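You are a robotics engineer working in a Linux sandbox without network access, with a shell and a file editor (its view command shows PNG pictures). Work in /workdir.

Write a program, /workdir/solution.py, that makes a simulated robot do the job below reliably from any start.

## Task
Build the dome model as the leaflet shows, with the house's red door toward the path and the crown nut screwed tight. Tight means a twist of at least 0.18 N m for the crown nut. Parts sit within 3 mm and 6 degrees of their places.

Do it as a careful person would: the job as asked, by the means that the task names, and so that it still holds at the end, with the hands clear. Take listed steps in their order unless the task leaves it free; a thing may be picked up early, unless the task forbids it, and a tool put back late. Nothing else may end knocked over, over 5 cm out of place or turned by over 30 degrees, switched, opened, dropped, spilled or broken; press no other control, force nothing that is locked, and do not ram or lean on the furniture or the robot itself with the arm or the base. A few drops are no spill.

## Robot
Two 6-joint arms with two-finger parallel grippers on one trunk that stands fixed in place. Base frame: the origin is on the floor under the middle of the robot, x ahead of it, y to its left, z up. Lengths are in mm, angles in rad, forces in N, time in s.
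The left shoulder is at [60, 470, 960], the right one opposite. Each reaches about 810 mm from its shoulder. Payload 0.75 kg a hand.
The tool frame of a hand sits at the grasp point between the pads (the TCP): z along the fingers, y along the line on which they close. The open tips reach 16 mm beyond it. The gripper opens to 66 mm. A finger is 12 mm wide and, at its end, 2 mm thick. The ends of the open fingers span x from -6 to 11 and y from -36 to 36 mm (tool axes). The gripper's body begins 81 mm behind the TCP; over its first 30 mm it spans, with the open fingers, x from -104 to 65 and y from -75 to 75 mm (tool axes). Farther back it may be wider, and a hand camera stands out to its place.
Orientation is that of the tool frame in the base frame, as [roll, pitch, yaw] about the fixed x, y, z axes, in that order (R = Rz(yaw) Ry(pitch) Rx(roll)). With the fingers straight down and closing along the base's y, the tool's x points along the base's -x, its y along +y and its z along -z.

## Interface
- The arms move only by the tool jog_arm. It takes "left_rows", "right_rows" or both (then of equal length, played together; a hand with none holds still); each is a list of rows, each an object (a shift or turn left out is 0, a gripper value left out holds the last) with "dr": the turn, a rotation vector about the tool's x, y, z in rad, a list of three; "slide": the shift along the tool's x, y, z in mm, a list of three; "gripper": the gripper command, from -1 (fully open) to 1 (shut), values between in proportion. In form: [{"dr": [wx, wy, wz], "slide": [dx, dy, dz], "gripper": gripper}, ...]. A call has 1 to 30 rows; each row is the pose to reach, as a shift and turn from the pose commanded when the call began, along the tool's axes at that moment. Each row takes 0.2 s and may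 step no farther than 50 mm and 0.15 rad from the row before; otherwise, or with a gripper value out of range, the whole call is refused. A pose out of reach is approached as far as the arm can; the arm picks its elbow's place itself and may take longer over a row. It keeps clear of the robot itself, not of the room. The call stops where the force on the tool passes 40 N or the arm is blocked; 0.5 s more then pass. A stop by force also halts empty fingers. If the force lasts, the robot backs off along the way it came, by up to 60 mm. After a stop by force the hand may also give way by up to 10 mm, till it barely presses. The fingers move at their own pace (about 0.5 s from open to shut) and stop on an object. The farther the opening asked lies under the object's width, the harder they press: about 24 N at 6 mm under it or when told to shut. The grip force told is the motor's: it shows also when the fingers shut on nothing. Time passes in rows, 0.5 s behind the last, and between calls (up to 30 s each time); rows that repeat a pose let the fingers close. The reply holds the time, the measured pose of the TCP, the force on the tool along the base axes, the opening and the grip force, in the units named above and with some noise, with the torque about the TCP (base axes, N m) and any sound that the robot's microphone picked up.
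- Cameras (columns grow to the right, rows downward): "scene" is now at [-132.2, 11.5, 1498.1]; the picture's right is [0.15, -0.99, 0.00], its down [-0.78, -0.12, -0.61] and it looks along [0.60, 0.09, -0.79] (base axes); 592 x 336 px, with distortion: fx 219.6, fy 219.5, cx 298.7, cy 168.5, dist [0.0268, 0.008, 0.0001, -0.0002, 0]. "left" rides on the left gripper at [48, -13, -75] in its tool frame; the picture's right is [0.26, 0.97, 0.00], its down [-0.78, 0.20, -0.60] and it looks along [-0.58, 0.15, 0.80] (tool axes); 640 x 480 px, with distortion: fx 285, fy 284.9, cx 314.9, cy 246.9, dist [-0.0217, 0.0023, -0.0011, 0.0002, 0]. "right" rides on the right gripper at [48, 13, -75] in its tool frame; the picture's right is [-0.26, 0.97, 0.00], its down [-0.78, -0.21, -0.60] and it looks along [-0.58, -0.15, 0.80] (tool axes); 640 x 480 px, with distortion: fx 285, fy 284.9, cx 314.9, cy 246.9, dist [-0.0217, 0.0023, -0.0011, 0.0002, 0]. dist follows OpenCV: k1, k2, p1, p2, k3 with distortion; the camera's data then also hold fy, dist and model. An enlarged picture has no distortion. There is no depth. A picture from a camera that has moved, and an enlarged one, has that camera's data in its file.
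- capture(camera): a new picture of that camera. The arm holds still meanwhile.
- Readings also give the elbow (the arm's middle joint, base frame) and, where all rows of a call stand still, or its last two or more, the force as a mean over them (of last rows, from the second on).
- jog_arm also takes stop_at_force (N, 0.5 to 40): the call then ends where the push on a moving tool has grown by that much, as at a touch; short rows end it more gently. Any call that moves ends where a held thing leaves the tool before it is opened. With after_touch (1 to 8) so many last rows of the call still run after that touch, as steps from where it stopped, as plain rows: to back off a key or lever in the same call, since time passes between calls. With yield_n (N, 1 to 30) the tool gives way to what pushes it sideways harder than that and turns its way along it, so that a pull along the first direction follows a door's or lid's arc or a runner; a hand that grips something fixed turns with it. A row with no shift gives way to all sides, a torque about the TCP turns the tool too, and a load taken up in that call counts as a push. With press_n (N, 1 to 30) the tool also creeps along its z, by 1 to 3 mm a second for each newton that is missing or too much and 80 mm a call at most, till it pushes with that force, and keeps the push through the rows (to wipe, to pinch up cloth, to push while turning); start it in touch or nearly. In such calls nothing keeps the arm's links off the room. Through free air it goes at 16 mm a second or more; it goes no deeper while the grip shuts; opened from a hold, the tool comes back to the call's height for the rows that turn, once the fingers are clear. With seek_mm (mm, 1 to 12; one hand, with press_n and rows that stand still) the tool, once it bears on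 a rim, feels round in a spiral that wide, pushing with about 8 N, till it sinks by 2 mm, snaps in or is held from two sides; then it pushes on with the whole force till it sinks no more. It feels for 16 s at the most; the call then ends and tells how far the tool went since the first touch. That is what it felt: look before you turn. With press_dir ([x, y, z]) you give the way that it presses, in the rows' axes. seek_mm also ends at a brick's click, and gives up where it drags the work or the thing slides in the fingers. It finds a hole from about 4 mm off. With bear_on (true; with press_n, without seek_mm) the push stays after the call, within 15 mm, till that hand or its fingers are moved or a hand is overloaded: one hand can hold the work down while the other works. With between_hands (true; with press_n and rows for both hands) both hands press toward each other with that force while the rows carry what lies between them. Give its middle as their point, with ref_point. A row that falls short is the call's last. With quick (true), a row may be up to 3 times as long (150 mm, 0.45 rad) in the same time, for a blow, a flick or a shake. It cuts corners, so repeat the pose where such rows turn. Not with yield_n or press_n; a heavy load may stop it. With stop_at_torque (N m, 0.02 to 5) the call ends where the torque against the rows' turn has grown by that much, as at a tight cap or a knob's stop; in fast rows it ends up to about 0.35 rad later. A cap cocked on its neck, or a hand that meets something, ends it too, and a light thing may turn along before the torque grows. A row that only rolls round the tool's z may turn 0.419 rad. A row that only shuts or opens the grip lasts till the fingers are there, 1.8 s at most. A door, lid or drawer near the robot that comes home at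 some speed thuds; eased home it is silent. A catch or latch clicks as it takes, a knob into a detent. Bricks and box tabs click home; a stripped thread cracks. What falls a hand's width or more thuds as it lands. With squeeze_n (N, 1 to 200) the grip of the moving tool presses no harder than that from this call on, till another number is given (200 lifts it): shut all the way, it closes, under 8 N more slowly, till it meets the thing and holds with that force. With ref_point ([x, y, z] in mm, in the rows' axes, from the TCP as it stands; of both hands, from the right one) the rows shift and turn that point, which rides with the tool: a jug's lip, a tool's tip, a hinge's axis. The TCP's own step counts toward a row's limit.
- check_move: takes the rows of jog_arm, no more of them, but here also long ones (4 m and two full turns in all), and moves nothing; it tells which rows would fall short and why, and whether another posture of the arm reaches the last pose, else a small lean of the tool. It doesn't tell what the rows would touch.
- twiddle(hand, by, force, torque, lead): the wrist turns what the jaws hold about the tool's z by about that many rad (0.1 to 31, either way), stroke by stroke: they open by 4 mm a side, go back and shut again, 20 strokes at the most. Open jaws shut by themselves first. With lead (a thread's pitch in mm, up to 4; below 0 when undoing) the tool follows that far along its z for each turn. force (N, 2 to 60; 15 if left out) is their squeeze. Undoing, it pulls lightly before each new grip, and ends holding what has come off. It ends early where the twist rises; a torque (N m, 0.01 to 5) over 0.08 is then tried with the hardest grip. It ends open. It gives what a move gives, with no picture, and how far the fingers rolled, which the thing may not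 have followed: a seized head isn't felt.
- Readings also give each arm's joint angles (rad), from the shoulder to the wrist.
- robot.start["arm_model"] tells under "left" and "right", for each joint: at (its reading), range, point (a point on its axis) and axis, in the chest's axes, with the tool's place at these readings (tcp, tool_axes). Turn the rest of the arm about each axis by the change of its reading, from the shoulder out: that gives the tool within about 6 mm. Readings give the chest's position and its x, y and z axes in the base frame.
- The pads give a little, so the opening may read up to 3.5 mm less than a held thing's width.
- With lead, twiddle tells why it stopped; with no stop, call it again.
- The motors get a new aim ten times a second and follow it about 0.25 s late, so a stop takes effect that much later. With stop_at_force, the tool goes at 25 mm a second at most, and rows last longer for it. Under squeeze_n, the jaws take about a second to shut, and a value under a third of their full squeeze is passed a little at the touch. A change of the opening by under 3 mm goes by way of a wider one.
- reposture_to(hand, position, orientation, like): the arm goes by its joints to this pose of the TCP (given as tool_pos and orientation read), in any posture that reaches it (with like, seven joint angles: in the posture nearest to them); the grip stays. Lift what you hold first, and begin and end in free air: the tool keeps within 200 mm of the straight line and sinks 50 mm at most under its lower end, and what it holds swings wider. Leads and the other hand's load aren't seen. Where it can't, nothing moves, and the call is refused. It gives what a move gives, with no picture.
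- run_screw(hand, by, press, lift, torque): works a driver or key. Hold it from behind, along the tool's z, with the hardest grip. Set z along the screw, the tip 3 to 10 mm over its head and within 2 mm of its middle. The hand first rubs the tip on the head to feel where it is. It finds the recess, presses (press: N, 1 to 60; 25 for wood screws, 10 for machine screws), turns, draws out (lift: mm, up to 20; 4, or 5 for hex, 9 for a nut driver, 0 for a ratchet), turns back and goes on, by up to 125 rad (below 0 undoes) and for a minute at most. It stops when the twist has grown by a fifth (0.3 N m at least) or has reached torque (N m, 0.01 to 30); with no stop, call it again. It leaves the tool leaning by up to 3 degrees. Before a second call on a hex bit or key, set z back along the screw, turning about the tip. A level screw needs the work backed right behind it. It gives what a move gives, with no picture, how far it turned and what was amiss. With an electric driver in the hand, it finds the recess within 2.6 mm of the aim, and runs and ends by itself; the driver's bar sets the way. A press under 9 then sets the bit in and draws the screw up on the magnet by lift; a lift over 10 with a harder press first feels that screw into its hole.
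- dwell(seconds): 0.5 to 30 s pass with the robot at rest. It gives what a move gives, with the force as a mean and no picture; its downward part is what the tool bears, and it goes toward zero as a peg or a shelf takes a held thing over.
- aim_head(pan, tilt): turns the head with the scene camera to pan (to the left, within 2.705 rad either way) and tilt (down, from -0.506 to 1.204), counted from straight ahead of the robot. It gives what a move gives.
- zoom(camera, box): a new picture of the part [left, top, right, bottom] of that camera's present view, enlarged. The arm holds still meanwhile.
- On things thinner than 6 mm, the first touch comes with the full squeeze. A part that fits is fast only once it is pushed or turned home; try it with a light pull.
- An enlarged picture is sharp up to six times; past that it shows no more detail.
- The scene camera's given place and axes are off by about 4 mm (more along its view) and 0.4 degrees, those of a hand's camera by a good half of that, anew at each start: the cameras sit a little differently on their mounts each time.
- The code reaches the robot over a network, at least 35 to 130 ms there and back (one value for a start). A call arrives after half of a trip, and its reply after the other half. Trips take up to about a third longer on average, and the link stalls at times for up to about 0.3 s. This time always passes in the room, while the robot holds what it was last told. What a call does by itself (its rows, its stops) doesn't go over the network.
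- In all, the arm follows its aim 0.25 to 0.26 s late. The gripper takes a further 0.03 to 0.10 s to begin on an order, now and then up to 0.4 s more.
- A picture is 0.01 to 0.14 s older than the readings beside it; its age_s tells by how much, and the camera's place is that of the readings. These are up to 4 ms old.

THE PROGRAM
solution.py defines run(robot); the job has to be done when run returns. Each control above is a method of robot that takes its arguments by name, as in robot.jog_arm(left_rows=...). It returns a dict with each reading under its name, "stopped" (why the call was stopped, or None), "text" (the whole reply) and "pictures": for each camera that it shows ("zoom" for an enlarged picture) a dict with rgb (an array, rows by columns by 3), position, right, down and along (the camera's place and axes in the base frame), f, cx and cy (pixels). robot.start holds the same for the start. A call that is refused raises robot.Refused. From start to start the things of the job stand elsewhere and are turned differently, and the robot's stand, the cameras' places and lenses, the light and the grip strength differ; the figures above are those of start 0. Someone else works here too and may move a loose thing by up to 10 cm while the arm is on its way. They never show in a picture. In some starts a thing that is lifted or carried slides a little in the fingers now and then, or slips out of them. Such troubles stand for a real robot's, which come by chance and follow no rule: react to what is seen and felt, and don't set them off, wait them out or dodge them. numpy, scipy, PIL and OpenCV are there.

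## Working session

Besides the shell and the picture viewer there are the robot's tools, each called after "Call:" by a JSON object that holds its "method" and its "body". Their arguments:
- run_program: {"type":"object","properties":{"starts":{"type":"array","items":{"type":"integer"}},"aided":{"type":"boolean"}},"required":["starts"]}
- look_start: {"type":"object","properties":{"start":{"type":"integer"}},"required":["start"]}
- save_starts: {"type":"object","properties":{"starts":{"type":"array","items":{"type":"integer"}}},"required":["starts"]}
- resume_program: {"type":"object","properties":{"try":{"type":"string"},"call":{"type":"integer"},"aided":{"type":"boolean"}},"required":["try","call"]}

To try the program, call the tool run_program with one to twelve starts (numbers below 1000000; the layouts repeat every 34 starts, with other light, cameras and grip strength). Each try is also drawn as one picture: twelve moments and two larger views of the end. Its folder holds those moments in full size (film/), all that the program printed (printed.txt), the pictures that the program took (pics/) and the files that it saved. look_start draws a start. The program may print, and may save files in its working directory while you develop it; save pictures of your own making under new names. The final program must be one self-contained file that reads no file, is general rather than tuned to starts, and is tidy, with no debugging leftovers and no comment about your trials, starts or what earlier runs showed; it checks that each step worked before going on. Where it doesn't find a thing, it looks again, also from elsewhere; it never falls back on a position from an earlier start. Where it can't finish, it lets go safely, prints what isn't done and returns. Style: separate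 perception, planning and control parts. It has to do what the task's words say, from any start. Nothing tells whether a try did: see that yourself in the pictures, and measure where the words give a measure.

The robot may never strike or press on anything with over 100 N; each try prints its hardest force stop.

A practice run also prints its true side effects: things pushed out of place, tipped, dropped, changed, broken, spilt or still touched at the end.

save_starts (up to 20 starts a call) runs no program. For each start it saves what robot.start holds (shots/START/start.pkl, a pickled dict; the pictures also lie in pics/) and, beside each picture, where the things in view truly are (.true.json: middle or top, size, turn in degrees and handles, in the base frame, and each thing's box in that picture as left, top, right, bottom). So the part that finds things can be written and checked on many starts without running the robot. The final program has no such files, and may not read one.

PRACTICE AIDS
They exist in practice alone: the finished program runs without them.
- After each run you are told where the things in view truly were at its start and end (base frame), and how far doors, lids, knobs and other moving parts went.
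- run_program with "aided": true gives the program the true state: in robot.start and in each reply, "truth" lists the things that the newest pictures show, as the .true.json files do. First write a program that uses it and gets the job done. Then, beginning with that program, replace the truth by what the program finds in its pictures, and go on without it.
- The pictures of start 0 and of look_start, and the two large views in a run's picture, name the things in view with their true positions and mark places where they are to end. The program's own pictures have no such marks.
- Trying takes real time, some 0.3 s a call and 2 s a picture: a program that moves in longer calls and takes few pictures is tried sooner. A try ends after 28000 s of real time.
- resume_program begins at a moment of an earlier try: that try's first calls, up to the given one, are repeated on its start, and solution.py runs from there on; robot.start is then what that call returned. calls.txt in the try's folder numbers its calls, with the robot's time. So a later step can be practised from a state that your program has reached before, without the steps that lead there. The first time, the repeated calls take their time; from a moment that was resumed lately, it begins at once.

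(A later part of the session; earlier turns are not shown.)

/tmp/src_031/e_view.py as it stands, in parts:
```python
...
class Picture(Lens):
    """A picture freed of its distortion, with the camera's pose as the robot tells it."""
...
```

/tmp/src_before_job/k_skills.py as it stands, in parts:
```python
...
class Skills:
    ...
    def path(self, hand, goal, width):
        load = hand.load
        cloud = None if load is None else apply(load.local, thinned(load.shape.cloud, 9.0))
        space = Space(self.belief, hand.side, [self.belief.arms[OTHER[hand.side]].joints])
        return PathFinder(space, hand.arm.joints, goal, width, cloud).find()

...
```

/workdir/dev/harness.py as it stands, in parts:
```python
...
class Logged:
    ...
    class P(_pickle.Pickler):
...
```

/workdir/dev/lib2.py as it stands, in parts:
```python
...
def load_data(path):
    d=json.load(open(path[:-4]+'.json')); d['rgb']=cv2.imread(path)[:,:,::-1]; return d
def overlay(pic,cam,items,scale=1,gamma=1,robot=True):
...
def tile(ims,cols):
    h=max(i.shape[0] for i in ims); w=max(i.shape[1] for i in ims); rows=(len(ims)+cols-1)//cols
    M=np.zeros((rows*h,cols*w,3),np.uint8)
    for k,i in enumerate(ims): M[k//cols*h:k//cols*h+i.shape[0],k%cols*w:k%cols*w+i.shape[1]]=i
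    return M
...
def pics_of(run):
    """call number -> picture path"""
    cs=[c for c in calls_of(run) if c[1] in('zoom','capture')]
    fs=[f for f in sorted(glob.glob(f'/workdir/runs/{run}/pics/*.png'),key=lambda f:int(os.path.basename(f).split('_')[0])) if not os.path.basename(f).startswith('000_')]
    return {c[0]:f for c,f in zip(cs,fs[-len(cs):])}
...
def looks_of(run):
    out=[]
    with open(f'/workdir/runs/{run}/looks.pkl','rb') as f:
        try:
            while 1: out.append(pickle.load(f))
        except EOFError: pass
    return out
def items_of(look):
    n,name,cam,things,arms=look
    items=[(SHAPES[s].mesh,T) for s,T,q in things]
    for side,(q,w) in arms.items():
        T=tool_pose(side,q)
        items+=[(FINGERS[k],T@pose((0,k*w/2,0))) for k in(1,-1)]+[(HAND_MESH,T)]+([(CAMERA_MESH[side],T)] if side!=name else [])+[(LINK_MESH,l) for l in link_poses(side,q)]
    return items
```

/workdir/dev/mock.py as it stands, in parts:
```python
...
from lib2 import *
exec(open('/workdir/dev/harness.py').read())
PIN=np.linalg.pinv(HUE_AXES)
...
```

Call:
{"method": "run_program", "body": {"starts": [1,3,5,6,7,8,9,10,11,12,13,14]}}

```text
start 1: the program ran to its end; ended at 1461 s after 755 calls; force stops 0; side effects: none; picture: runs/031_start1/film.png
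truly, at the start (base frame, mm): plywood rib middle [645.0, 400.0, 818.0], turned -180.0 degrees; plywood rib middle [645.0, 363.0, 818.0], turned -180.0 degrees; plywood rib middle [645.0, 326.0, 818.0], turned -180.0 degrees; plywood rib middle [645.0, 289.0, 818.0], turned -180.0 degrees; plywood rib middle [645.0, 252.0, 818.0], turned -180.0 degrees; plywood rib middle [645.0, 215.0, 818.0], turned -180.0 degrees; model tree middle [391.0, 259.0, 770.0], turned -31.0 degrees; model tree middle [535.0, 518.0, 770.0], turned 168.0 degrees; dome mast middle [517.0, 233.0, 816.0], turned -49.0 degrees; model house middle [495.0, -509.0, 756.0], turned 96.0 degrees; house roof middle [406.0, -518.0, 753.0], turned 58.0 degrees; pink hoop middle [602.0, -295.0, 746.0], turned -7.0 degrees; crown nut middle [409.0, -329.0, 748.0], turned 42.0 degrees; round turf base middle [570.0, 0.0, 761.0], turned -90.0 degrees
truly, at the end (base frame, mm): plywood rib middle [511.0, 33.0, 827.0], turned 151.0 degrees; plywood rib middle [511.0, -34.0, 827.0], turned -149.0 degrees; plywood rib middle [570.0, 67.0, 827.0], turned 91.0 degrees; plywood rib middle [569.0, -68.0, 827.0], turned -89.0 degrees; plywood rib middle [628.0, 33.0, 827.0], turned 31.0 degrees; plywood rib middle [628.0, -34.0, 827.0], turned -29.0 degrees; model tree middle [603.0, -56.0, 788.0], turned -46.0 degrees; model tree middle [602.0, 56.0, 788.0], turned -130.0 degrees; dome mast middle [569.0, 0.0, 834.0], turned -93.0 degrees; model house middle [507.0, -1.0, 774.0], turned -89.0 degrees; house roof middle [507.0, -1.0, 796.0], turned -89.0 degrees; pink hoop middle [569.0, -2.0, 850.0], turned 82.0 degrees; crown nut middle [570.0, 0.0, 904.0], turned 140.0 degrees
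Setback: the fingers do not get round the nut
The model is built and the crown nut is tight.

start 3: the program ran to its end; ended at 1419 s after 744 calls; force stops 0; side effects: none; picture: runs/031_start3/film.png
truly, at the start (base frame, mm): plywood rib middle [645.0, 400.0, 818.0], turned -180.0 degrees; plywood rib middle [645.0, 363.0, 818.0], turned -180.0 degrees; plywood rib middle [645.0, 326.0, 818.0], turned -180.0 degrees; plywood rib middle [645.0, 289.0, 818.0], turned -180.0 degrees; plywood rib middle [645.0, 252.0, 818.0], turned -180.0 degrees; plywood rib middle [645.0, 215.0, 818.0], turned -180.0 degrees; model tree middle [545.0, 293.0, 770.0], turned 172.0 degrees; model tree middle [549.0, 194.0, 770.0], turned -164.0 degrees; dome mast middle [636.0, 521.0, 816.0], turned 146.0 degrees; model house middle [486.0, -495.0, 756.0], turned 4.0 degrees; house roof middle [414.0, -268.0, 753.0], turned 119.0 degrees; pink hoop middle [588.0, -303.0, 746.0], turned -90.0 degrees; crown nut middle [416.0, -402.0, 748.0], turned -17.0 degrees; round turf base middle [570.0, 0.0, 761.0], turned -90.0 degrees
truly, at the end (base frame, mm): plywood rib middle [511.0, 34.0, 827.0], turned 150.0 degrees; plywood rib middle [510.0, -33.0, 827.0], turned -150.0 degrees; plywood rib middle [570.0, 67.0, 827.0], turned 90.0 degrees; plywood rib middle [568.0, -68.0, 827.0], turned -90.0 degrees; plywood rib middle [628.0, 33.0, 827.0], turned 30.0 degrees; plywood rib middle [628.0, -35.0, 827.0], turned -30.0 degrees; model tree middle [603.0, 55.0, 788.0], turned 78.0 degrees; model tree middle [602.0, -56.0, 788.0], turned 109.0 degrees; dome mast middle [569.0, 0.0, 834.0], turned 146.0 degrees; model house middle [508.0, 1.0, 774.0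], turned -91.0 degrees; house roof middle [508.0, 1.0, 796.0], turned 89.0 degrees; pink hoop middle [569.0, 0.0, 850.0], turned -77.0 degrees; crown nut middle [569.0, 0.0, 904.0], turned 125.0 degrees
The model is built and the crown nut is tight.

start 5: the program ran to its end; ended at 1283 s after 719 calls; force stops 0; side effects: none; picture: runs/031_start5/film.png
truly, at the start (base frame, mm): plywood rib middle [595.0, 400.0, 818.0], turned 180.0 degrees; plywood rib middle [595.0, 363.0, 818.0], turned 180.0 degrees; plywood rib middle [595.0, 326.0, 818.0], turned 180.0 degrees; plywood rib middle [595.0, 289.0, 818.0], turned 180.0 degrees; plywood rib middle [595.0, 252.0, 818.0], turned 180.0 degrees; plywood rib middle [595.0, 215.0, 818.0], turned 180.0 degrees; model tree middle [572.0, 441.0, 779.0], turned 168.0 degrees; model tree middle [332.0, 101.0, 770.0], turned 92.0 degrees; dome mast middle [411.0, 485.0, 816.0], turned 35.0 degrees; model house middle [433.0, -502.0, 756.0], turned -29.0 degrees; house roof middle [332.0, -267.0, 753.0], turned 162.0 degrees; pink hoop middle [509.0, -297.0, 746.0], turned -95.0 degrees; crown nut middle [536.0, -473.0, 748.0], turned 107.0 degrees; round turf base middle [520.0, 0.0, 761.0], turned -90.0 degrees
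truly, at the end (base frame, mm): plywood rib middle [462.0, 35.0, 827.0], turned 150.0 degrees; plywood rib middle [462.0, -33.0, 827.0], turned -149.0 degrees; plywood rib middle [521.0, 68.0, 827.0], turned 91.0 degrees; plywood rib middle [520.0, -67.0, 827.0], turned -90.0 degrees; plywood rib middle [579.0, 33.0, 827.0], turned 30.0 degrees; plywood rib middle [578.0, -34.0, 827.0], turned -29.0 degrees; model tree middle [553.0, 56.0, 788.0], turned -173.0 degrees; model tree middle [554.0, -56.0, 788.0], turned 91.0 degrees; dome mast middle [520.0, 0.0, 834.0], turned -94.0 degrees; model house middle [458.0, 1.0, 774.0], turned -90.0 degrees; house roof middle [459.0, 1.0, 796.0], turned -90.0 degrees; pink hoop middle [521.0, 0.0, 850.0], turned 25.0 degrees; crown nut middle [520.0, 0.0, 904.0], turned 84.0 degrees
Setback: the right hand lost sight of the roof
The model is built and the crown nut is tight.

start 6: the program ran to its end; ended at 1426 s after 751 calls; force stops 0; side effects: none; picture: runs/031_start6/film.png
truly, at the start (base frame, mm): plywood rib middle [595.0, 400.0, 818.0], turned 180.0 degrees; plywood rib middle [595.0, 363.0, 818.0], turned 180.0 degrees; plywood rib middle [595.0, 326.0, 818.0], turned 180.0 degrees; plywood rib middle [595.0, 289.0, 818.0], turned 180.0 degrees; plywood rib middle [595.0, 252.0, 818.0], turned 180.0 degrees; plywood rib middle [595.0, 215.0, 818.0], turned 180.0 degrees; model tree middle [338.0, 407.0, 770.0], turned 168.0 degrees; model tree middle [485.0, 425.0, 770.0], turned -177.0 degrees; dome mast middle [360.0, 285.0, 816.0], turned -54.0 degrees; model house middle [626.0, -207.0, 756.0], turned -109.0 degrees; house roof middle [374.0, -434.0, 753.0], turned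 -179.0 degrees; pink hoop middle [603.0, -416.0, 746.0], turned 103.0 degrees; crown nut middle [419.0, -345.0, 748.0], turned 178.0 degrees; round turf base middle [520.0, 0.0, 761.0], turned -90.0 degrees
truly, at the end (base frame, mm): plywood rib middle [462.0, 34.0, 827.0], turned 150.0 degrees; plywood rib middle [461.0, -34.0, 827.0], turned -150.0 degrees; plywood rib middle [521.0, 67.0, 827.0], turned 90.0 degrees; plywood rib middle [519.0, -68.0, 827.0], turned -90.0 degrees; plywood rib middle [579.0, 32.0, 827.0], turned 30.0 degrees; plywood rib middle [578.0, -35.0, 827.0], turned -30.0 degrees; model tree middle [552.0, -57.0, 788.0], turned -103.0 degrees; model tree middle [553.0, 55.0, 788.0], turned -161.0 degrees; dome mast middle [520.0, -1.0, 834.0], turned -154.0 degrees; model house middle [458.0, 0.0, 774.0], turned -90.0 degrees; house roof middle [459.0, 0.0, 796.0], turned -90.0 degrees; pink hoop middle [519.0, -1.0, 850.0], turned -141.0 degrees; crown nut middle [520.0, -1.0, 904.0], turned 86.0 degrees
Setback: the rib 6 does not sit right
The model is built and the crown nut is tight.

start 7: the program ran to its end; ended at 1405 s after 745 calls; force stops 0; side effects: none; picture: runs/031_start7/film.png
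truly, at the start (base frame, mm): plywood rib middle [645.0, 400.0, 818.0], turned 180.0 degrees; plywood rib middle [645.0, 363.0, 818.0], turned 180.0 degrees; plywood rib middle [645.0, 326.0, 818.0], turned 180.0 degrees; plywood rib middle [645.0, 289.0, 818.0], turned 180.0 degrees; plywood rib middle [645.0, 252.0, 818.0], turned 180.0 degrees; plywood rib middle [645.0, 215.0, 818.0], turned 180.0 degrees; model tree middle [478.0, 498.0, 770.0], turned -71.0 degrees; model tree middle [639.0, 446.0, 779.0], turned -174.0 degrees; dome mast middle [412.0, 332.0, 816.0], turned 57.0 degrees; model house middle [424.0, -233.0, 756.0], turned -49.0 degrees; house roof middle [529.0, -529.0, 753.0], turned -139.0 degrees; pink hoop middle [643.0, -333.0, 746.0], turned -82.0 degrees; crown nut middle [426.0, -390.0, 748.0], turned 75.0 degrees; round turf base middle [570.0, 0.0, 761.0], turned -90.0 degrees
truly, at the end (base frame, mm): plywood rib middle [512.0, 34.0, 827.0], turned 150.0 degrees; plywood rib middle [510.0, -33.0, 827.0], turned -150.0 degrees; plywood rib middle [571.0, 66.0, 827.0], turned 90.0 degrees; plywood rib middle [568.0, -69.0, 827.0], turned -90.0 degrees; plywood rib middle [629.0, 32.0, 827.0], turned 30.0 degrees; plywood rib middle [627.0, -36.0, 827.0], turned -30.0 degrees; model tree middle [603.0, 55.0, 788.0], turned 32.0 degrees; model tree middle [602.0, -57.0, 788.0], turned 64.0 degrees; dome mast middle [569.0, -1.0, 834.0], turned 146.0 degrees; model house middle [508.0, 0.0, 774.0], turned -90.0 degrees; house roof middle [508.0, 0.0, 796.0], turned -90.0 degrees; pink hoop middle [569.0, 0.0, 850.0], turned -37.0 degrees; crown nut middle [569.0, -1.0, 904.0], turned 25.0 degrees
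The model is built and the crown nut is tight.

start 8: the program ran to its end; ended at 1052 s after 611 calls; force stops 0; side effects: none; picture: runs/031_start8/film.png
truly, at the start (base frame, mm): plywood rib middle [495.0, 500.0, 818.0], turned 180.0 degrees; plywood rib middle [495.0, 463.0, 818.0], turned 180.0 degrees; plywood rib middle [495.0, 426.0, 818.0], turned 180.0 degrees; plywood rib middle [495.0, 389.0, 818.0], turned 180.0 degrees; plywood rib middle [495.0, 352.0, 818.0], turned 180.0 degrees; plywood rib middle [495.0, 315.0, 818.0], turned 180.0 degrees; model tree middle [403.0, 308.0, 770.0], turned -65.0 degrees; model tree middle [311.0, 322.0, 779.0], turned -115.0 degrees; dome mast middle [353.0, 566.0, 816.0], turned 150.0 degrees; model house middle [359.0, -291.0, 756.0], turned 33.0 degrees; house roof middle [333.0, -127.0, 753.0], turned 17.0 degrees; pink hoop middle [555.0, -284.0, 746.0], turned 77.0 degrees; crown nut middle [525.0, -104.0, 748.0], turned 13.0 degrees; round turf base middle [420.0, 100.0, 761.0], turned -90.0 degrees; leaflet middle [744.0, 128.0, 873.0], turned -83.0 degrees
truly, at the end (base frame, mm): plywood rib middle [305.0, 176.0, 827.0], turned 154.0 degrees; plywood rib middle [308.0, 108.0, 827.0], turned -146.0 degrees; plywood rib middle [361.0, 213.0, 827.0], turned 94.0 degrees; plywood rib middle [369.0, 77.0, 827.0], turned -86.0 degrees; plywood rib middle [422.0, 182.0, 827.0], turned 34.0 degrees; plywood rib middle [426.0, 115.0, 827.0], turned -26.0 degrees; model tree middle [402.0, 91.0, 788.0], turned -140.0 degrees; model tree middle [395.0, 203.0, 788.0], turned -129.0 degrees; dome mast middle [365.0, 145.0, 834.0], turned -150.0 degrees; model house middle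 [303.0, 141.0, 774.0], turned -86.0 degrees; house roof middle [302.0, 141.0, 796.0], turned 94.0 degrees; pink hoop middle [366.0, 146.0, 850.0], turned 171.0 degrees; crown nut middle [365.0, 145.0, 904.0], turned 102.0 degrees
Setback: the hoop and its place do not show as expected
The model is built and the crown nut is tight.

start 9: the program ran to its end; ended at 1269 s after 699 calls; force stops 0; side effects: none; picture: runs/031_start9/film.png
truly, at the start (base frame, mm): plywood rib middle [595.0, 350.0, 818.0], turned 180.0 degrees; plywood rib middle [595.0, 313.0, 818.0], turned 180.0 degrees; plywood rib middle [595.0, 276.0, 818.0], turned 180.0 degrees; plywood rib middle [595.0, 239.0, 818.0], turned 180.0 degrees; plywood rib middle [595.0, 202.0, 818.0], turned 180.0 degrees; plywood rib middle [595.0, 165.0, 818.0], turned 180.0 degrees; model tree middle [346.0, 279.0, 770.0], turned 123.0 degrees; model tree middle [337.0, 43.0, 770.0], turned -68.0 degrees; dome mast middle [402.0, 433.0, 816.0], turned -100.0 degrees; model house middle [376.0, -569.0, 756.0], turned -15.0 degrees; house roof middle [367.0, -427.0, 753.0], turned -74.0 degrees; pink hoop middle [582.0, -397.0, 746.0], turned 101.0 degrees; crown nut middle [373.0, -315.0, 748.0], turned -39.0 degrees; round turf base middle [520.0, -50.0, 761.0], turned -90.0 degrees
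truly, at the end (base frame, mm): plywood rib middle [460.0, -15.0, 827.0], turned 150.0 degrees; plywood rib middle [459.0, -83.0, 827.0], turned -150.0 degrees; plywood rib middle [519.0, 18.0, 827.0], turned 90.0 degrees; plywood rib middle [517.0, -118.0, 827.0], turned -90.0 degrees; plywood rib middle [577.0, -17.0, 827.0], turned 30.0 degrees; plywood rib middle [576.0, -85.0, 827.0], turned -30.0 degrees; model tree middle [552.0, 5.0, 788.0], turned -19.0 degrees; model tree middle [551.0, -107.0, 788.0], turned -102.0 degrees; dome mast middle [518.0, -50.0, 834.0], turned 86.0 degrees; model house middle [457.0, -49.0, 774.0], turned -90.0 degrees; house roof middle [457.0, -49.0, 796.0], turned 90.0 degrees; pink hoop middle [517.0, -48.0, 850.0], turned -169.0 degrees; crown nut middle [518.0, -50.0, 904.0], turned -83.0 degrees
Setback: the right hand lost sight of the house
The model is built and the crown nut is tight.

start 10: the program ran to its end; ended at 1122 s after 661 calls; force stops 0; side effects: none; picture: runs/031_start10/film.png
truly, at the start (base frame, mm): plywood rib middle [495.0, 450.0, 818.0], turned 180.0 degrees; plywood rib middle [495.0, 413.0, 818.0], turned 180.0 degrees; plywood rib middle [495.0, 376.0, 818.0], turned 180.0 degrees; plywood rib middle [495.0, 339.0, 818.0], turned 180.0 degrees; plywood rib middle [495.0, 302.0, 818.0], turned 180.0 degrees; plywood rib middle [495.0, 265.0, 818.0], turned 180.0 degrees; model tree middle [269.0, 292.0, 770.0], turned -17.0 degrees; model tree middle [275.0, 567.0, 770.0], turned -24.0 degrees; dome mast middle [383.0, 518.0, 816.0], turned 121.0 degrees; model house middle [261.0, -177.0, 756.0], turned 58.0 degrees; house roof middle [386.0, -446.0,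 753.0], turned -54.0 degrees; pink hoop middle [468.0, -249.0, 746.0], turned -180.0 degrees; crown nut middle [512.0, -422.0, 748.0], turned 54.0 degrees; round turf base middle [420.0, 50.0, 761.0], turned -90.0 degrees; leaflet middle [698.0, 148.0, 873.0], turned -86.0 degrees
truly, at the end (base frame, mm): plywood rib middle [362.0, 84.0, 827.0], turned 150.0 degrees; plywood rib middle [361.0, 17.0, 827.0], turned -150.0 degrees; plywood rib middle [421.0, 117.0, 827.0], turned 90.0 degrees; plywood rib middle [419.0, -18.0, 827.0], turned -90.0 degrees; plywood rib middle [480.0, 83.0, 827.0], turned 30.0 degrees; plywood rib middle [479.0, 15.0, 827.0], turned -30.0 degrees; model tree middle [453.0, -7.0, 788.0], turned 58.0 degrees; model tree middle [453.0, 106.0, 788.0], turned -10.0 degrees; dome mast middle [420.0, 50.0, 834.0], turned -154.0 degrees; model house middle [359.0, 50.0, 774.0], turned -90.0 degrees; house roof middle [359.0, 51.0, 796.0], turned 90.0 degrees; pink hoop middle [420.0, 49.0, 850.0], turned -78.0 degrees; crown nut middle [420.0, 50.0, 904.0], turned 25.0 degrees
Setback: the rib 4 does not sit right
The model is built and the crown nut is tight.

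start 11: the program ran to its end; ended at 1536 s after 793 calls; force stops 0; side effects: none; picture: runs/031_start11/film.png
truly, at the start (base frame, mm): plywood rib middle [645.0, 400.0, 818.0], turned -180.0 degrees; plywood rib middle [645.0, 363.0, 818.0], turned -180.0 degrees; plywood rib middle [645.0, 326.0, 818.0], turned -180.0 degrees; plywood rib middle [645.0, 289.0, 818.0], turned -180.0 degrees; plywood rib middle [645.0, 252.0, 818.0], turned -180.0 degrees; plywood rib middle [645.0, 215.0, 818.0], turned -180.0 degrees; model tree middle [420.0, 312.0, 770.0], turned -5.0 degrees; model tree middle [391.0, 62.0, 770.0], turned -46.0 degrees; dome mast middle [471.0, 509.0, 816.0], turned 4.0 degrees; model house middle [487.0, -338.0, 756.0], turned -85.0 degrees; house roof middle [448.0, -426.0, 753.0], turned 26.0 degrees; pink hoop middle [653.0, -285.0, 746.0], turned -95.0 degrees; crown nut middle [463.0, -216.0, 748.0], turned -82.0 degrees; round turf base middle [570.0, 0.0, 761.0], turned -90.0 degrees
truly, at the end (base frame, mm): plywood rib middle [508.0, 32.0, 827.0], turned 149.0 degrees; plywood rib middle [507.0, -35.0, 827.0], turned -151.0 degrees; plywood rib middle [568.0, 65.0, 827.0], turned 90.0 degrees; plywood rib middle [565.0, -70.0, 827.0], turned -90.0 degrees; plywood rib middle [625.0, 30.0, 827.0], turned 29.0 degrees; plywood rib middle [624.0, -38.0, 827.0], turned -31.0 degrees; model tree middle [600.0, 53.0, 788.0], turned -129.0 degrees; model tree middle [598.0, -59.0, 788.0], turned -93.0 degrees; dome mast middle [566.0, -3.0, 834.0], turned -94.0 degrees; model house middle [505.0, -1.0, 774.0], turned -91.0 degrees; house roof middle [505.0, -1.0, 796.0], turned -91.0 degrees; pink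 hoop middle [566.0, -2.0, 850.0], turned -80.0 degrees; crown nut middle [566.0, -3.0, 904.0], turned 7.0 degrees
Setback: the right hand does not see the rib where it was
Setback: the left hand does not see the rib where it was
Setback: the right hand does not see the rib where it was
Setback: the right hand does not see the rib where it was
The model is built and the crown nut is tight.

start 12: the program ran to its end; ended at 1268 s after 684 calls; force stops 0; side effects: none; picture: runs/031_start12/film.png
truly, at the start (base frame, mm): plywood rib middle [545.0, 450.0, 818.0], turned 180.0 degrees; plywood rib middle [545.0, 413.0, 818.0], turned 180.0 degrees; plywood rib middle [545.0, 376.0, 818.0], turned 180.0 degrees; plywood rib middle [545.0, 339.0, 818.0], turned 180.0 degrees; plywood rib middle [545.0, 302.0, 818.0], turned 180.0 degrees; plywood rib middle [545.0, 265.0, 818.0], turned 180.0 degrees; model tree middle [281.0, 32.0, 770.0], turned -131.0 degrees; model tree middle [300.0, 270.0, 770.0], turned -85.0 degrees; dome mast middle [370.0, 271.0, 825.0], turned 39.0 degrees; model house middle [312.0, -249.0, 756.0], turned -169.0 degrees; house roof middle [316.0, -442.0, 753.0], turned 114.0 degrees; pink hoop middle [580.0, -323.0, 746.0], turned -172.0 degrees; crown nut middle [397.0, -145.0, 748.0], turned -78.0 degrees; round turf base middle [470.0, 50.0, 761.0], turned -90.0 degrees
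truly, at the end (base frame, mm): plywood rib middle [412.0, 84.0, 827.0], turned 150.0 degrees; plywood rib middle [411.0, 17.0, 827.0], turned -150.0 degrees; plywood rib middle [470.0, 118.0, 827.0], turned 91.0 degrees; plywood rib middle [469.0, -17.0, 827.0], turned -90.0 degrees; plywood rib middle [529.0, 83.0, 827.0], turned 30.0 degrees; plywood rib middle [528.0, 16.0, 827.0], turned -30.0 degrees; model tree middle [503.0, -6.0, 788.0], turned 173.0 degrees; model tree middle [503.0, 106.0, 788.0], turned -163.0 degrees; dome mast middle [470.0, 50.0, 834.0], turned 147.0 degrees; model house middle [408.0, 50.0, 774.0], turned -90.0 degrees; house roof middle [408.0, 50.0, 796.0], turned 90.0 degrees; pink hoop middle [470.0, 50.0, 850.0], turned -69.0 degrees; crown nut middle [470.0, 50.0, 904.0], turned -24.0 degrees
Setback: the right hand lost sight of the roof
The model is built and the crown nut is tight.

start 13: the program ran to its end; ended at 1308 s after 712 calls; force stops 0; side effects: none; picture: runs/031_start13/film.png
truly, at the start (base frame, mm): plywood rib middle [545.0, 400.0, 818.0], turned 180.0 degrees; plywood rib middle [545.0, 363.0, 818.0], turned 180.0 degrees; plywood rib middle [545.0, 326.0, 818.0], turned 180.0 degrees; plywood rib middle [545.0, 289.0, 818.0], turned 180.0 degrees; plywood rib middle [545.0, 252.0, 818.0], turned 180.0 degrees; plywood rib middle [545.0, 215.0, 818.0], turned 180.0 degrees; model tree middle [290.0, 287.0, 770.0], turned -145.0 degrees; model tree middle [419.0, 458.0, 770.0], turned 156.0 degrees; dome mast middle [340.0, 213.0, 816.0], turned 137.0 degrees; model house middle [289.0, -279.0, 756.0], turned 82.0 degrees; house roof middle [282.0, -126.0, 753.0], turned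 -92.0 degrees; pink hoop middle [482.0, -320.0, 746.0], turned 87.0 degrees; crown nut middle [347.0, -480.0, 748.0], turned 78.0 degrees; round turf base middle [470.0, 0.0, 761.0], turned -90.0 degrees
truly, at the end (base frame, mm): plywood rib middle [412.0, 34.0, 827.0], turned 150.0 degrees; plywood rib middle [411.0, -34.0, 827.0], turned -149.0 degrees; plywood rib middle [471.0, 67.0, 827.0], turned 90.0 degrees; plywood rib middle [469.0, -68.0, 827.0], turned -90.0 degrees; plywood rib middle [529.0, 32.0, 827.0], turned 31.0 degrees; plywood rib middle [528.0, -35.0, 827.0], turned -30.0 degrees; model tree middle [503.0, -57.0, 788.0], turned -74.0 degrees; model tree middle [503.0, 55.0, 788.0], turned 50.0 degrees; dome mast middle [470.0, -1.0, 834.0], turned 86.0 degrees; model house middle [407.0, 0.0, 774.0], turned -90.0 degrees; house roof middle [407.0, 0.0, 796.0], turned 90.0 degrees; pink hoop middle [470.0, 1.0, 850.0], turned -64.0 degrees; crown nut middle [470.0, -1.0, 904.0], turned -2.0 degrees
The model is built and the crown nut is tight.

start 14: the program ran to its end; ended at 1301 s after 701 calls; force stops 0; side effects: none; picture: runs/031_start14/film.png
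truly, at the start (base frame, mm): plywood rib middle [595.0, 450.0, 818.0], turned 180.0 degrees; plywood rib middle [595.0, 413.0, 818.0], turned 180.0 degrees; plywood rib middle [595.0, 376.0, 818.0], turned 180.0 degrees; plywood rib middle [595.0, 339.0, 818.0], turned 180.0 degrees; plywood rib middle [595.0, 302.0, 818.0], turned 180.0 degrees; plywood rib middle [595.0, 265.0, 818.0], turned 180.0 degrees; model tree middle [408.0, 562.0, 770.0], turned 139.0 degrees; model tree middle [582.0, 554.0, 770.0], turned 63.0 degrees; dome mast middle [342.0, 356.0, 816.0], turned 175.0 degrees; model house middle [347.0, -194.0, 756.0], turned 80.0 degrees; house roof middle [465.0, -430.0, 753.0], turned 27.0 degrees; pink hoop middle [541.0, -246.0, 746.0], turned -89.0 degrees; crown nut middle [333.0, -325.0, 748.0], turned 143.0 degrees; round turf base middle [520.0, 50.0, 761.0], turned -90.0 degrees
truly, at the end (base frame, mm): plywood rib middle [462.0, 84.0, 827.0], turned 150.0 degrees; plywood rib middle [461.0, 17.0, 827.0], turned -149.0 degrees; plywood rib middle [520.0, 117.0, 827.0], turned 91.0 degrees; plywood rib middle [519.0, -18.0, 827.0], turned -90.0 degrees; plywood rib middle [579.0, 83.0, 827.0], turned 30.0 degrees; plywood rib middle [579.0, 16.0, 827.0], turned -29.0 degrees; model tree middle [553.0, 106.0, 788.0], turned 34.0 degrees; model tree middle [553.0, -6.0, 788.0], turned 46.0 degrees; dome mast middle [520.0, 50.0, 834.0], turned -93.0 degrees; model house middle [458.0, 51.0, 774.0], turned -90.0 degrees; house roof middle [458.0, 51.0, 796.0], turned -90.0 degrees; pink hoop middle [519.0, 49.0, 850.0], turned -1.0 degrees; crown nut middle [520.0, 50.0, 904.0], turned 84.0 degrees
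Setback: the fingers do not get round the nut
The model is built and the crown nut is tight.
```

```bash
cd /workdir; for s in 1 3 5 6 7 8 9 10 11 12 13 14; do echo "== $s"; grep -E "\] !|!!" runs/031_start$s/log.txt | cut -c1-150; grep -E "swing" runs/031_start$s/log.txt | head -1; grep -E "stroke" runs/031_start$s/log.txt | tail -9 | awk '{printf "%s/%s ", $7, $9} END {print "gf", $10}'; grep "inspect" runs/031_start$s/log.txt | tail -1 | cut -c1-200; done
```

```text
== 1
!! [592] Setback: the fingers do not get round the nut
!! [755] The model is built and the crown nut is tight.
   swing right -45.0 440.0 365.0 left
0.02/25.4 -0.04/25.0 -0.20/23.9 0.06/23.6 0.22/23.8 0.30/24.7 0.09/23.6 0.26/24.1 0.18/24.8 gf 26.1
   inspect house 0.14 roof 0.13 right tree 0.08 left tree 0.04 mast 0.56 rib 1 0.10 rib 2 0.35 rib 3 0.28 rib 4 0.20 rib 5 0.22 rib 6 0.30 hoop 0.48 crown nut 0.08
== 3
!! [744] The model is built and the crown nut is tight.
   swing right -45.0 435.0 365.0 left
0.14/25.3 0.19/23.6 0.16/23.6 0.35/24.5 0.26/24.8 -0.01/24.5 0.02/23.6 0.26/23.6 0.22/24.7 gf 27.2
   inspect house 0.18 roof 0.09 right tree 0.07 left tree 0.06 mast 0.52 rib 1 0.16 rib 2 0.28 rib 3 0.31 rib 4 0.18 rib 5 0.11 rib 6 0.10 hoop 0.11 crown nut 0.08
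== 5
!! [88] Setback: the right hand lost sight of the roof
!! [719] The model is built and the crown nut is tight.
   swing left -45.0 365.0 260.0 right
-0.06/23.8 0.24/23.5 0.19/24.5 0.15/25.2 0.05/25.2 -0.07/24.3 0.19/23.6 0.26/24.0 0.13/24.8 gf 24.8
   inspect house 0.09 roof 0.07 right tree 0.10 left tree 0.07 mast 0.58 rib 1 0.19 rib 2 0.49 rib 3 0.30 rib 4 0.17 rib 5 0.19 rib 6 0.26 hoop 0.23 crown nut 0.06
== 6
!! [481] Setback: the rib 6 does not sit right
!! [751] The model is built and the crown nut is tight.
   swing left -45.0 365.0 265.0 right
0.27/23.8 0.19/24.3 0.13/25.0 0.02/25.3 -0.02/25.0 -0.21/24.0 0.15/23.7 0.19/24.3 0.10/25.0 gf 27.8
   inspect house 0.18 roof 0.15 right tree 0.02 left tree 0.07 mast 0.53 rib 1 0.11 rib 2 0.31 rib 3 0.26 rib 4 0.36 rib 5 0.25 rib 6 0.26 hoop 0.20 crown nut 0.04
== 7
!! [745] The model is built and the crown nut is tight.
   swing left -45.0 710.0 645.0 right
-0.02/23.6 0.13/23.7 0.16/24.6 0.17/25.3 0.01/25.1 -0.02/24.4 0.14/23.6 0.24/24.3 0.15/25.1 gf 21.9
   inspect house 0.22 roof 0.18 right tree 0.13 left tree 0.13 mast 0.53 rib 1 0.09 rib 2 0.21 rib 3 0.31 rib 4 0.26 rib 5 0.21 rib 6 0.22 hoop 0.29 crown nut 0.05
== 8
!! [433] Setback: the hoop and its place do not show as expected
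!! [611] The model is built and the crown nut is tight.
   swing left 0.0 474.99999999999994 175.0 right
0.01/23.6 0.24/23.6 0.19/23.6 0.39/23.6 0.15/25.2 0.11/24.6 0.10/23.6 0.29/23.6 0.44/23.6 gf 24.0
   inspect house 0.08 roof 0.16 right tree 0.08 left tree 0.11 mast 0.49 rib 1 0.17 rib 2 0.13 rib 3 0.25 rib 4 0.25 rib 5 0.19 rib 6 0.44 hoop 0.47 crown nut 0.05
== 9
!! [49] Setback: the right hand lost sight of the house
!! [699] The model is built and the crown nut is tight.
   swing right -40.0 465.0 340.0 left
0.07/23.8 0.14/23.8 0.25/24.2 0.22/25.0 0.03/25.0 -0.10/24.0 0.12/23.8 0.26/24.0 0.24/25.0 gf 20.8
   inspect house 0.23 roof 0.33 right tree 0.05 left tree 0.09 mast 0.50 rib 1 0.14 rib 2 0.34 rib 3 0.32 rib 4 0.26 rib 5 0.24 rib 6 0.14 hoop 0.57 crown nut 0.10
== 10
!! [351] Setback: the rib 4 does not sit right
!! [661] The model is built and the crown nut is tight.
   swing left 0.0 469.99999999999994 170.0 right
0.20/23.4 0.25/23.4 0.28/23.7 0.27/23.7 0.30/24.3 0.07/23.7 0.37/23.7 0.33/24.0 0.30/24.9 gf 20.2
   inspect house 0.25 roof 0.13 right tree 0.09 left tree 0.13 mast 0.48 rib 1 0.18 rib 2 0.35 rib 3 0.46 rib 4 0.14 rib 5 0.32 rib 6 0.29 hoop 0.09 crown nut 0.04
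== 11
!! [238] Setback: the right hand does not see the rib where it was
!! [318] Setback: the left hand does not see the rib where it was
!! [381] Setback: the right hand does not see the rib where it was
!! [398] Setback: the right hand does not see the rib where it was
!! [793] The model is built and the crown nut is tight.
   swing right -50.0 440.0 365.0 left
0.08/25.2 -0.04/25.2 -0.01/24.1 -0.01/23.5 0.12/23.8 0.22/24.5 0.15/23.8 0.25/24.1 0.09/24.8 gf 21.5
   inspect house 0.22 roof 0.36 right tree 0.03 left tree 0.11 mast 0.48 rib 1 0.11 rib 2 0.30 rib 3 0.34 rib 4 0.12 rib 5 0.21 rib 6 0.17 hoop 0.26 crown nut 0.05
== 12
!! [94] Setback: the right hand lost sight of the roof
!! [684] The model is built and the crown nut is tight.
   swing left -35.0 395.0 234.99999999999997 right
0.20/24.0 0.16/24.9 0.12/25.2 0.15/25.2 -0.04/24.9 -0.12/24.3 0.09/23.7 0.26/24.3 0.29/24.9 gf 20.4
   inspect house 0.11 roof 0.09 right tree 0.06 left tree 0.09 mast 0.46 rib 1 0.14 rib 2 0.32 rib 3 0.42 rib 4 0.22 rib 5 0.16 rib 6 0.28 hoop 0.14 crown nut 0.08
== 13
!! [712] The model is built and the crown nut is tight.
   swing right -40.0 474.99999999999994 345.0 left
0.33/23.9 0.24/24.8 0.23/25.0 0.12/25.2 0.07/25.2 0.11/24.4 0.12/23.5 0.22/24.4 0.22/25.0 gf 23.1
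   inspect house 0.16 roof 0.10 right tree 0.04 left tree 0.06 mast 0.55 rib 1 0.05 rib 2 0.54 rib 3 0.34 rib 4 0.22 rib 5 0.14 rib 6 0.23 hoop 0.51 crown nut 0.03
== 14
!! [546] Setback: the fingers do not get round the nut
!! [701] The model is built and the crown nut is tight.
   swing left -40.0 380.0 255.0 right
0.01/25.1 0.04/24.2 0.03/23.8 0.29/24.0 0.24/24.4 0.22/25.1 0.37/24.4 0.31/25.1 0.14/25.3 gf 21.1
   inspect house 0.25 roof 0.11 right tree 0.16 left tree 0.06 mast 0.51 rib 1 0.30 rib 2 0.12 rib 3 0.24 rib 4 0.41 rib 5 0.25 rib 6 0.29 hoop 0.25 crown nut 0.04
```

```bash
cd /workdir; grep -n -B5 "does not see the rib" runs/031_start11/log.txt | cut -c1-220; grep -n -B22 "does not sit right" runs/031_start6/log.txt | cut -c1-200;  grep -n -A16 "does not sit right" runs/031_start6/log.txt | cut -c1-200
```

```text
173-[232] step rib hand over 3.70 right [-33.12   0.    97.37] 14.0 0.0s
174-   [235] look left: rib:0.81/58
175-   in hand True [ 0.13 -0.09  0.08 -0.08 -0.2   0.04] w 5.1
176-   [237] look right: base:0.71/284 rib:0.29/137 rack:0.72/135 mast:0.71/88 roof:0.75/47 house:0.43/47 tree:0.75/30
177-   [238] look right: rib:0.26/134
178:!! [238] Setback: the right hand does not see the rib where it was
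--
230-[310] step rib hand over 3.62 left [-33.12   0.    97.37] 14.0 0.0s
231-   [314] look right: rib:0.48/85
232-   in hand True [-1.37 -0.71  0.18  0.16  0.92  0.96] w 5.1
233-   [317] look left: base:0.63/207 rib:0.27/108 mast:0.75/66 hoop:0.80/58 tree:0.84/28 roof:0.64/32 tree:0.72/24 house:0.22/21
234-   [318] look left: rib:0.25/104
235:!! [318] Setback: the left hand does not see the rib where it was
--
278-[375] step rib hand over 3.43 right [-33.12   0.    97.37] 14.0 0.0s
279-   [378] look left: rib:0.75/68
280-   in hand True [ 0.09 -0.19  0.02 -0.04 -0.1  -0.05] w 4.8
281-   [380] look right: base:0.75/276 rack:0.74/154 rib:0.27/126 mast:0.70/84 house:0.44/55 roof:0.69/54 tree:0.74/27 rib:0.76/17 rib:0.36/6
282-   [381] look right: rib:0.27/133
283:!! [381] Setback: the right hand does not see the rib where it was
--
292-[391] step rib hand over 3.43 right [-33.12   0.    97.37] 14.0 0.1s
293-   [394] look left: rib:0.73/80
294-   in hand True [ 0.32  0.   -0.4  -0.18 -0.93  0.22] w 4.8
295-   [397] look right: base:0.78/264 rib:0.24/151 roof:0.64/56 rack:0.71/22 house:0.52/17 mast:0.29/2
296-   [398] look right: rib:0.34/133
297:!! [398] Setback: the right hand does not see the rib where it was
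344-[452] step rib set in -0.10 0.0s
345-   [457] look left: base:0.79/289 rib:0.39/62
346-   [458] look left: base:0.80/292 rib:0.40/61
347-   in hand False [-0.01  0.   -0.02  0.    0.03 -0.  ] w 5.1
348-   [460] look right: base:0.74/275 rack:0.75/115 mast:0.84/45 rib:0.70/44 rib:0.69/44 rib:0.80/40 rib:0.83/35 rib:0.84/27 tree:0.68/25 roof:0.85/22 house:0.51/19
349-   [462] look left: base:0.80/293 rib:0.31/57 mast:0.59/4
350-   [463] look right: base:0.74/312 rib:0.79/105
351-   [463] measure [-0.51  0.08 32.8   1.54  0.32 -0.93] stray 1.4 
352-   [468] line_up [-0.41 -0.54 18.36 -0.18 -0.15 -0.09] stray 0.7 
353-   [469] enter [-0.98  1.24 10.73 -0.08  0.08 -0.08] stray 1.6 True
354-   [471] rock [ 1.58  1.7   2.52 -0.19 -0.32 -0.05] stray 2.3 
355-   [472] look left: base:0.76/291 rib:0.26/56
356-   [473] look right: base:0.70/294 rib:0.81/110
357-   [473] measure [-1.18  0.81  2.75 -1.41  4.2  -1.02] stray 4.4 
358-   [475] rock [ 2.08  1.75  0.91 -0.15 -0.35 -0.25] stray 2.7 
359-   [476] look left: base:0.79/288 rib:0.39/55
360-   [477] look right: base:0.71/292 rib:0.79/94
361-   [477] measure [-1.22  1.15  1.24 -1.25  5.05 -0.53] stray 3.8 
362-   [477] seat [-1.22  1.15  1.24 -1.25  5.05 -0.53] stray 3.8 True
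363-   [480] look left: base:0.82/291 rib:0.78/60 mast:0.38/22
364-   [481] look right: base:0.66/286 rib:0.81/163 mast:0.78/88
365-   placed rib 6 [-0.15 -0.37  0.76 -1.    6.76  0.15] misfit 3.46
366:!! [481] Setback: the rib 6 does not sit right
366:!! [481] Setback: the rib 6 does not sit right
367-== checkpoint 481 recover
368-   [486] look scene: base:0.79/236 rack:0.79/223 rib:0.84/41 rib:0.84/40 house:0.32/35 rib:0.76/34 rib:0.71/29 mast:0.85/26 roof:0.53/26 rib:0.81/22 rib:0.77/19 tree:0.78/13
369-   [487] look scene: base:0.78/239 hoop:0.85/148 rib:0.84/41 rib:0.84/40 house:0.31/34 rib:0.69/31 rib:0.65/31 mast:0.80/27 roof:0.48/25 nut:0.85/24 rib:0.73/22 rib:0.80/21
370-   [489] look left: base:0.70/280 rack:0.65/148 rib:0.62/74 rib:0.59/64 rib:0.75/57 rib:0.77/51 hoop:0.83/43 mast:0.72/40 rib:0.77/21 house:0.35/19 roof:0.71/18 tree:0.60/15 nut:0.38/14
371-   [491] look right: base:0.68/290 rib:0.79/92 rib:0.64/73 rack:0.71/66 rib:0.78/55 mast:0.69/49 rib:0.77/46 tree:0.61/15 roof:0.67/14 house:0.64/12 rib:0.45/9
372-   [492] look left: base:0.63/283 rib:0.66/121 rib:0.60/105 rib:0.80/97 rib:0.76/93 mast:0.79/71 rib:0.74/35 roof:0.79/27 tree:0.73/22 house:0.62/22 rib:0.83/15 tree:0.76/13
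373-   [493] look right: base:0.66/279 rib:0.81/149 rib:0.65/125 rib:0.82/97 rib:0.78/81 mast:0.75/70 roof:0.83/24 rib:0.72/24 tree:0.80/22 rib:0.83/19 tree:0.65/14
374-   inspect house 0.25 roof 0.12 right tree 0.15 left tree 0.08 mast 0.17 rib 1 0.26 rib 2 0.44 rib 3 0.26 rib 4 0.19 rib 5 0.27
375-== checkpoint 493 rib 6
376-   [494] look scene: base:0.79/240 rack:0.76/201 rib:0.86/38 rib:0.83/36 rib:0.74/32 house:0.41/30 mast:0.72/29 rib:0.72/29 roof:0.61/23 rib:0.76/20 rib:0.79/18
377-   [495] look scene: base:0.77/240 rib:0.86/38 rib:0.85/37 house:0.33/33 rib:0.68/33 mast:0.78/32 rib:0.68/26 roof:0.55/24 nut:0.86/24 rib:0.82/23 hoop:0.86/20 rib:0.80/19
378-[495] step rib pick 0.61 left [-2.58  0.   39.93] 6.0 0.7s
379-   [499] look left: base:0.80/325 rack:0.69/80 rib:0.85/59 roof:0.70/51 rib:0.75/27 rib:0.72/13
380-   [502] look left: rib:0.76/64
381-   [504] grip 5.1 6.0 30.8 [ 1.1  -0.43 -0.22 -0.05  0.12  0.17]
382-   [506] look left: rib:0.78/76
```

```bash
cd /workdir; cat > /tmp/v.py <<'E'
import sys; sys.path.insert(0,'/workdir/dev')
from lib2 import *
# v.py cols scale run:n[,n..] ... ; a trailing r = raw
cols,scale=int(sys.argv[1]),float(sys.argv[2]); ims=[]
for a in sys.argv[3:]:
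    run,ns=a.split(':'); P=pics_of(run); LK={l[0]:l for l in looks_of(run)}
    for n in ns.split(','):
        raw=n.endswith('r'); n=int(n.rstrip('r')); pic=Picture(load_data(P[n]))
        im=overlay(pic,LK[n][2],items_of(LK[n])[:len(LK[n][3])] if False else items_of(LK[n]),1,0.8,robot=False) if n in LK and not raw else pic.rgb[:,:,::-1].copy()
        im=cv2.resize(im,None,fx=scale,fy=scale,interpolation=cv2.INTER_AREA); cv2.putText(im,f'{run[-2:]}:{n}',(4,14),0,.5,(0,0,255),1); ims.append(im)
cv2.imwrite('/tmp/a.png',tile(ims,cols))
E
cp /tmp/v.py dev/v.py; python3 dev/v.py 2 1 031_start11:237,238r,318,381
```

```text
(no output)
```

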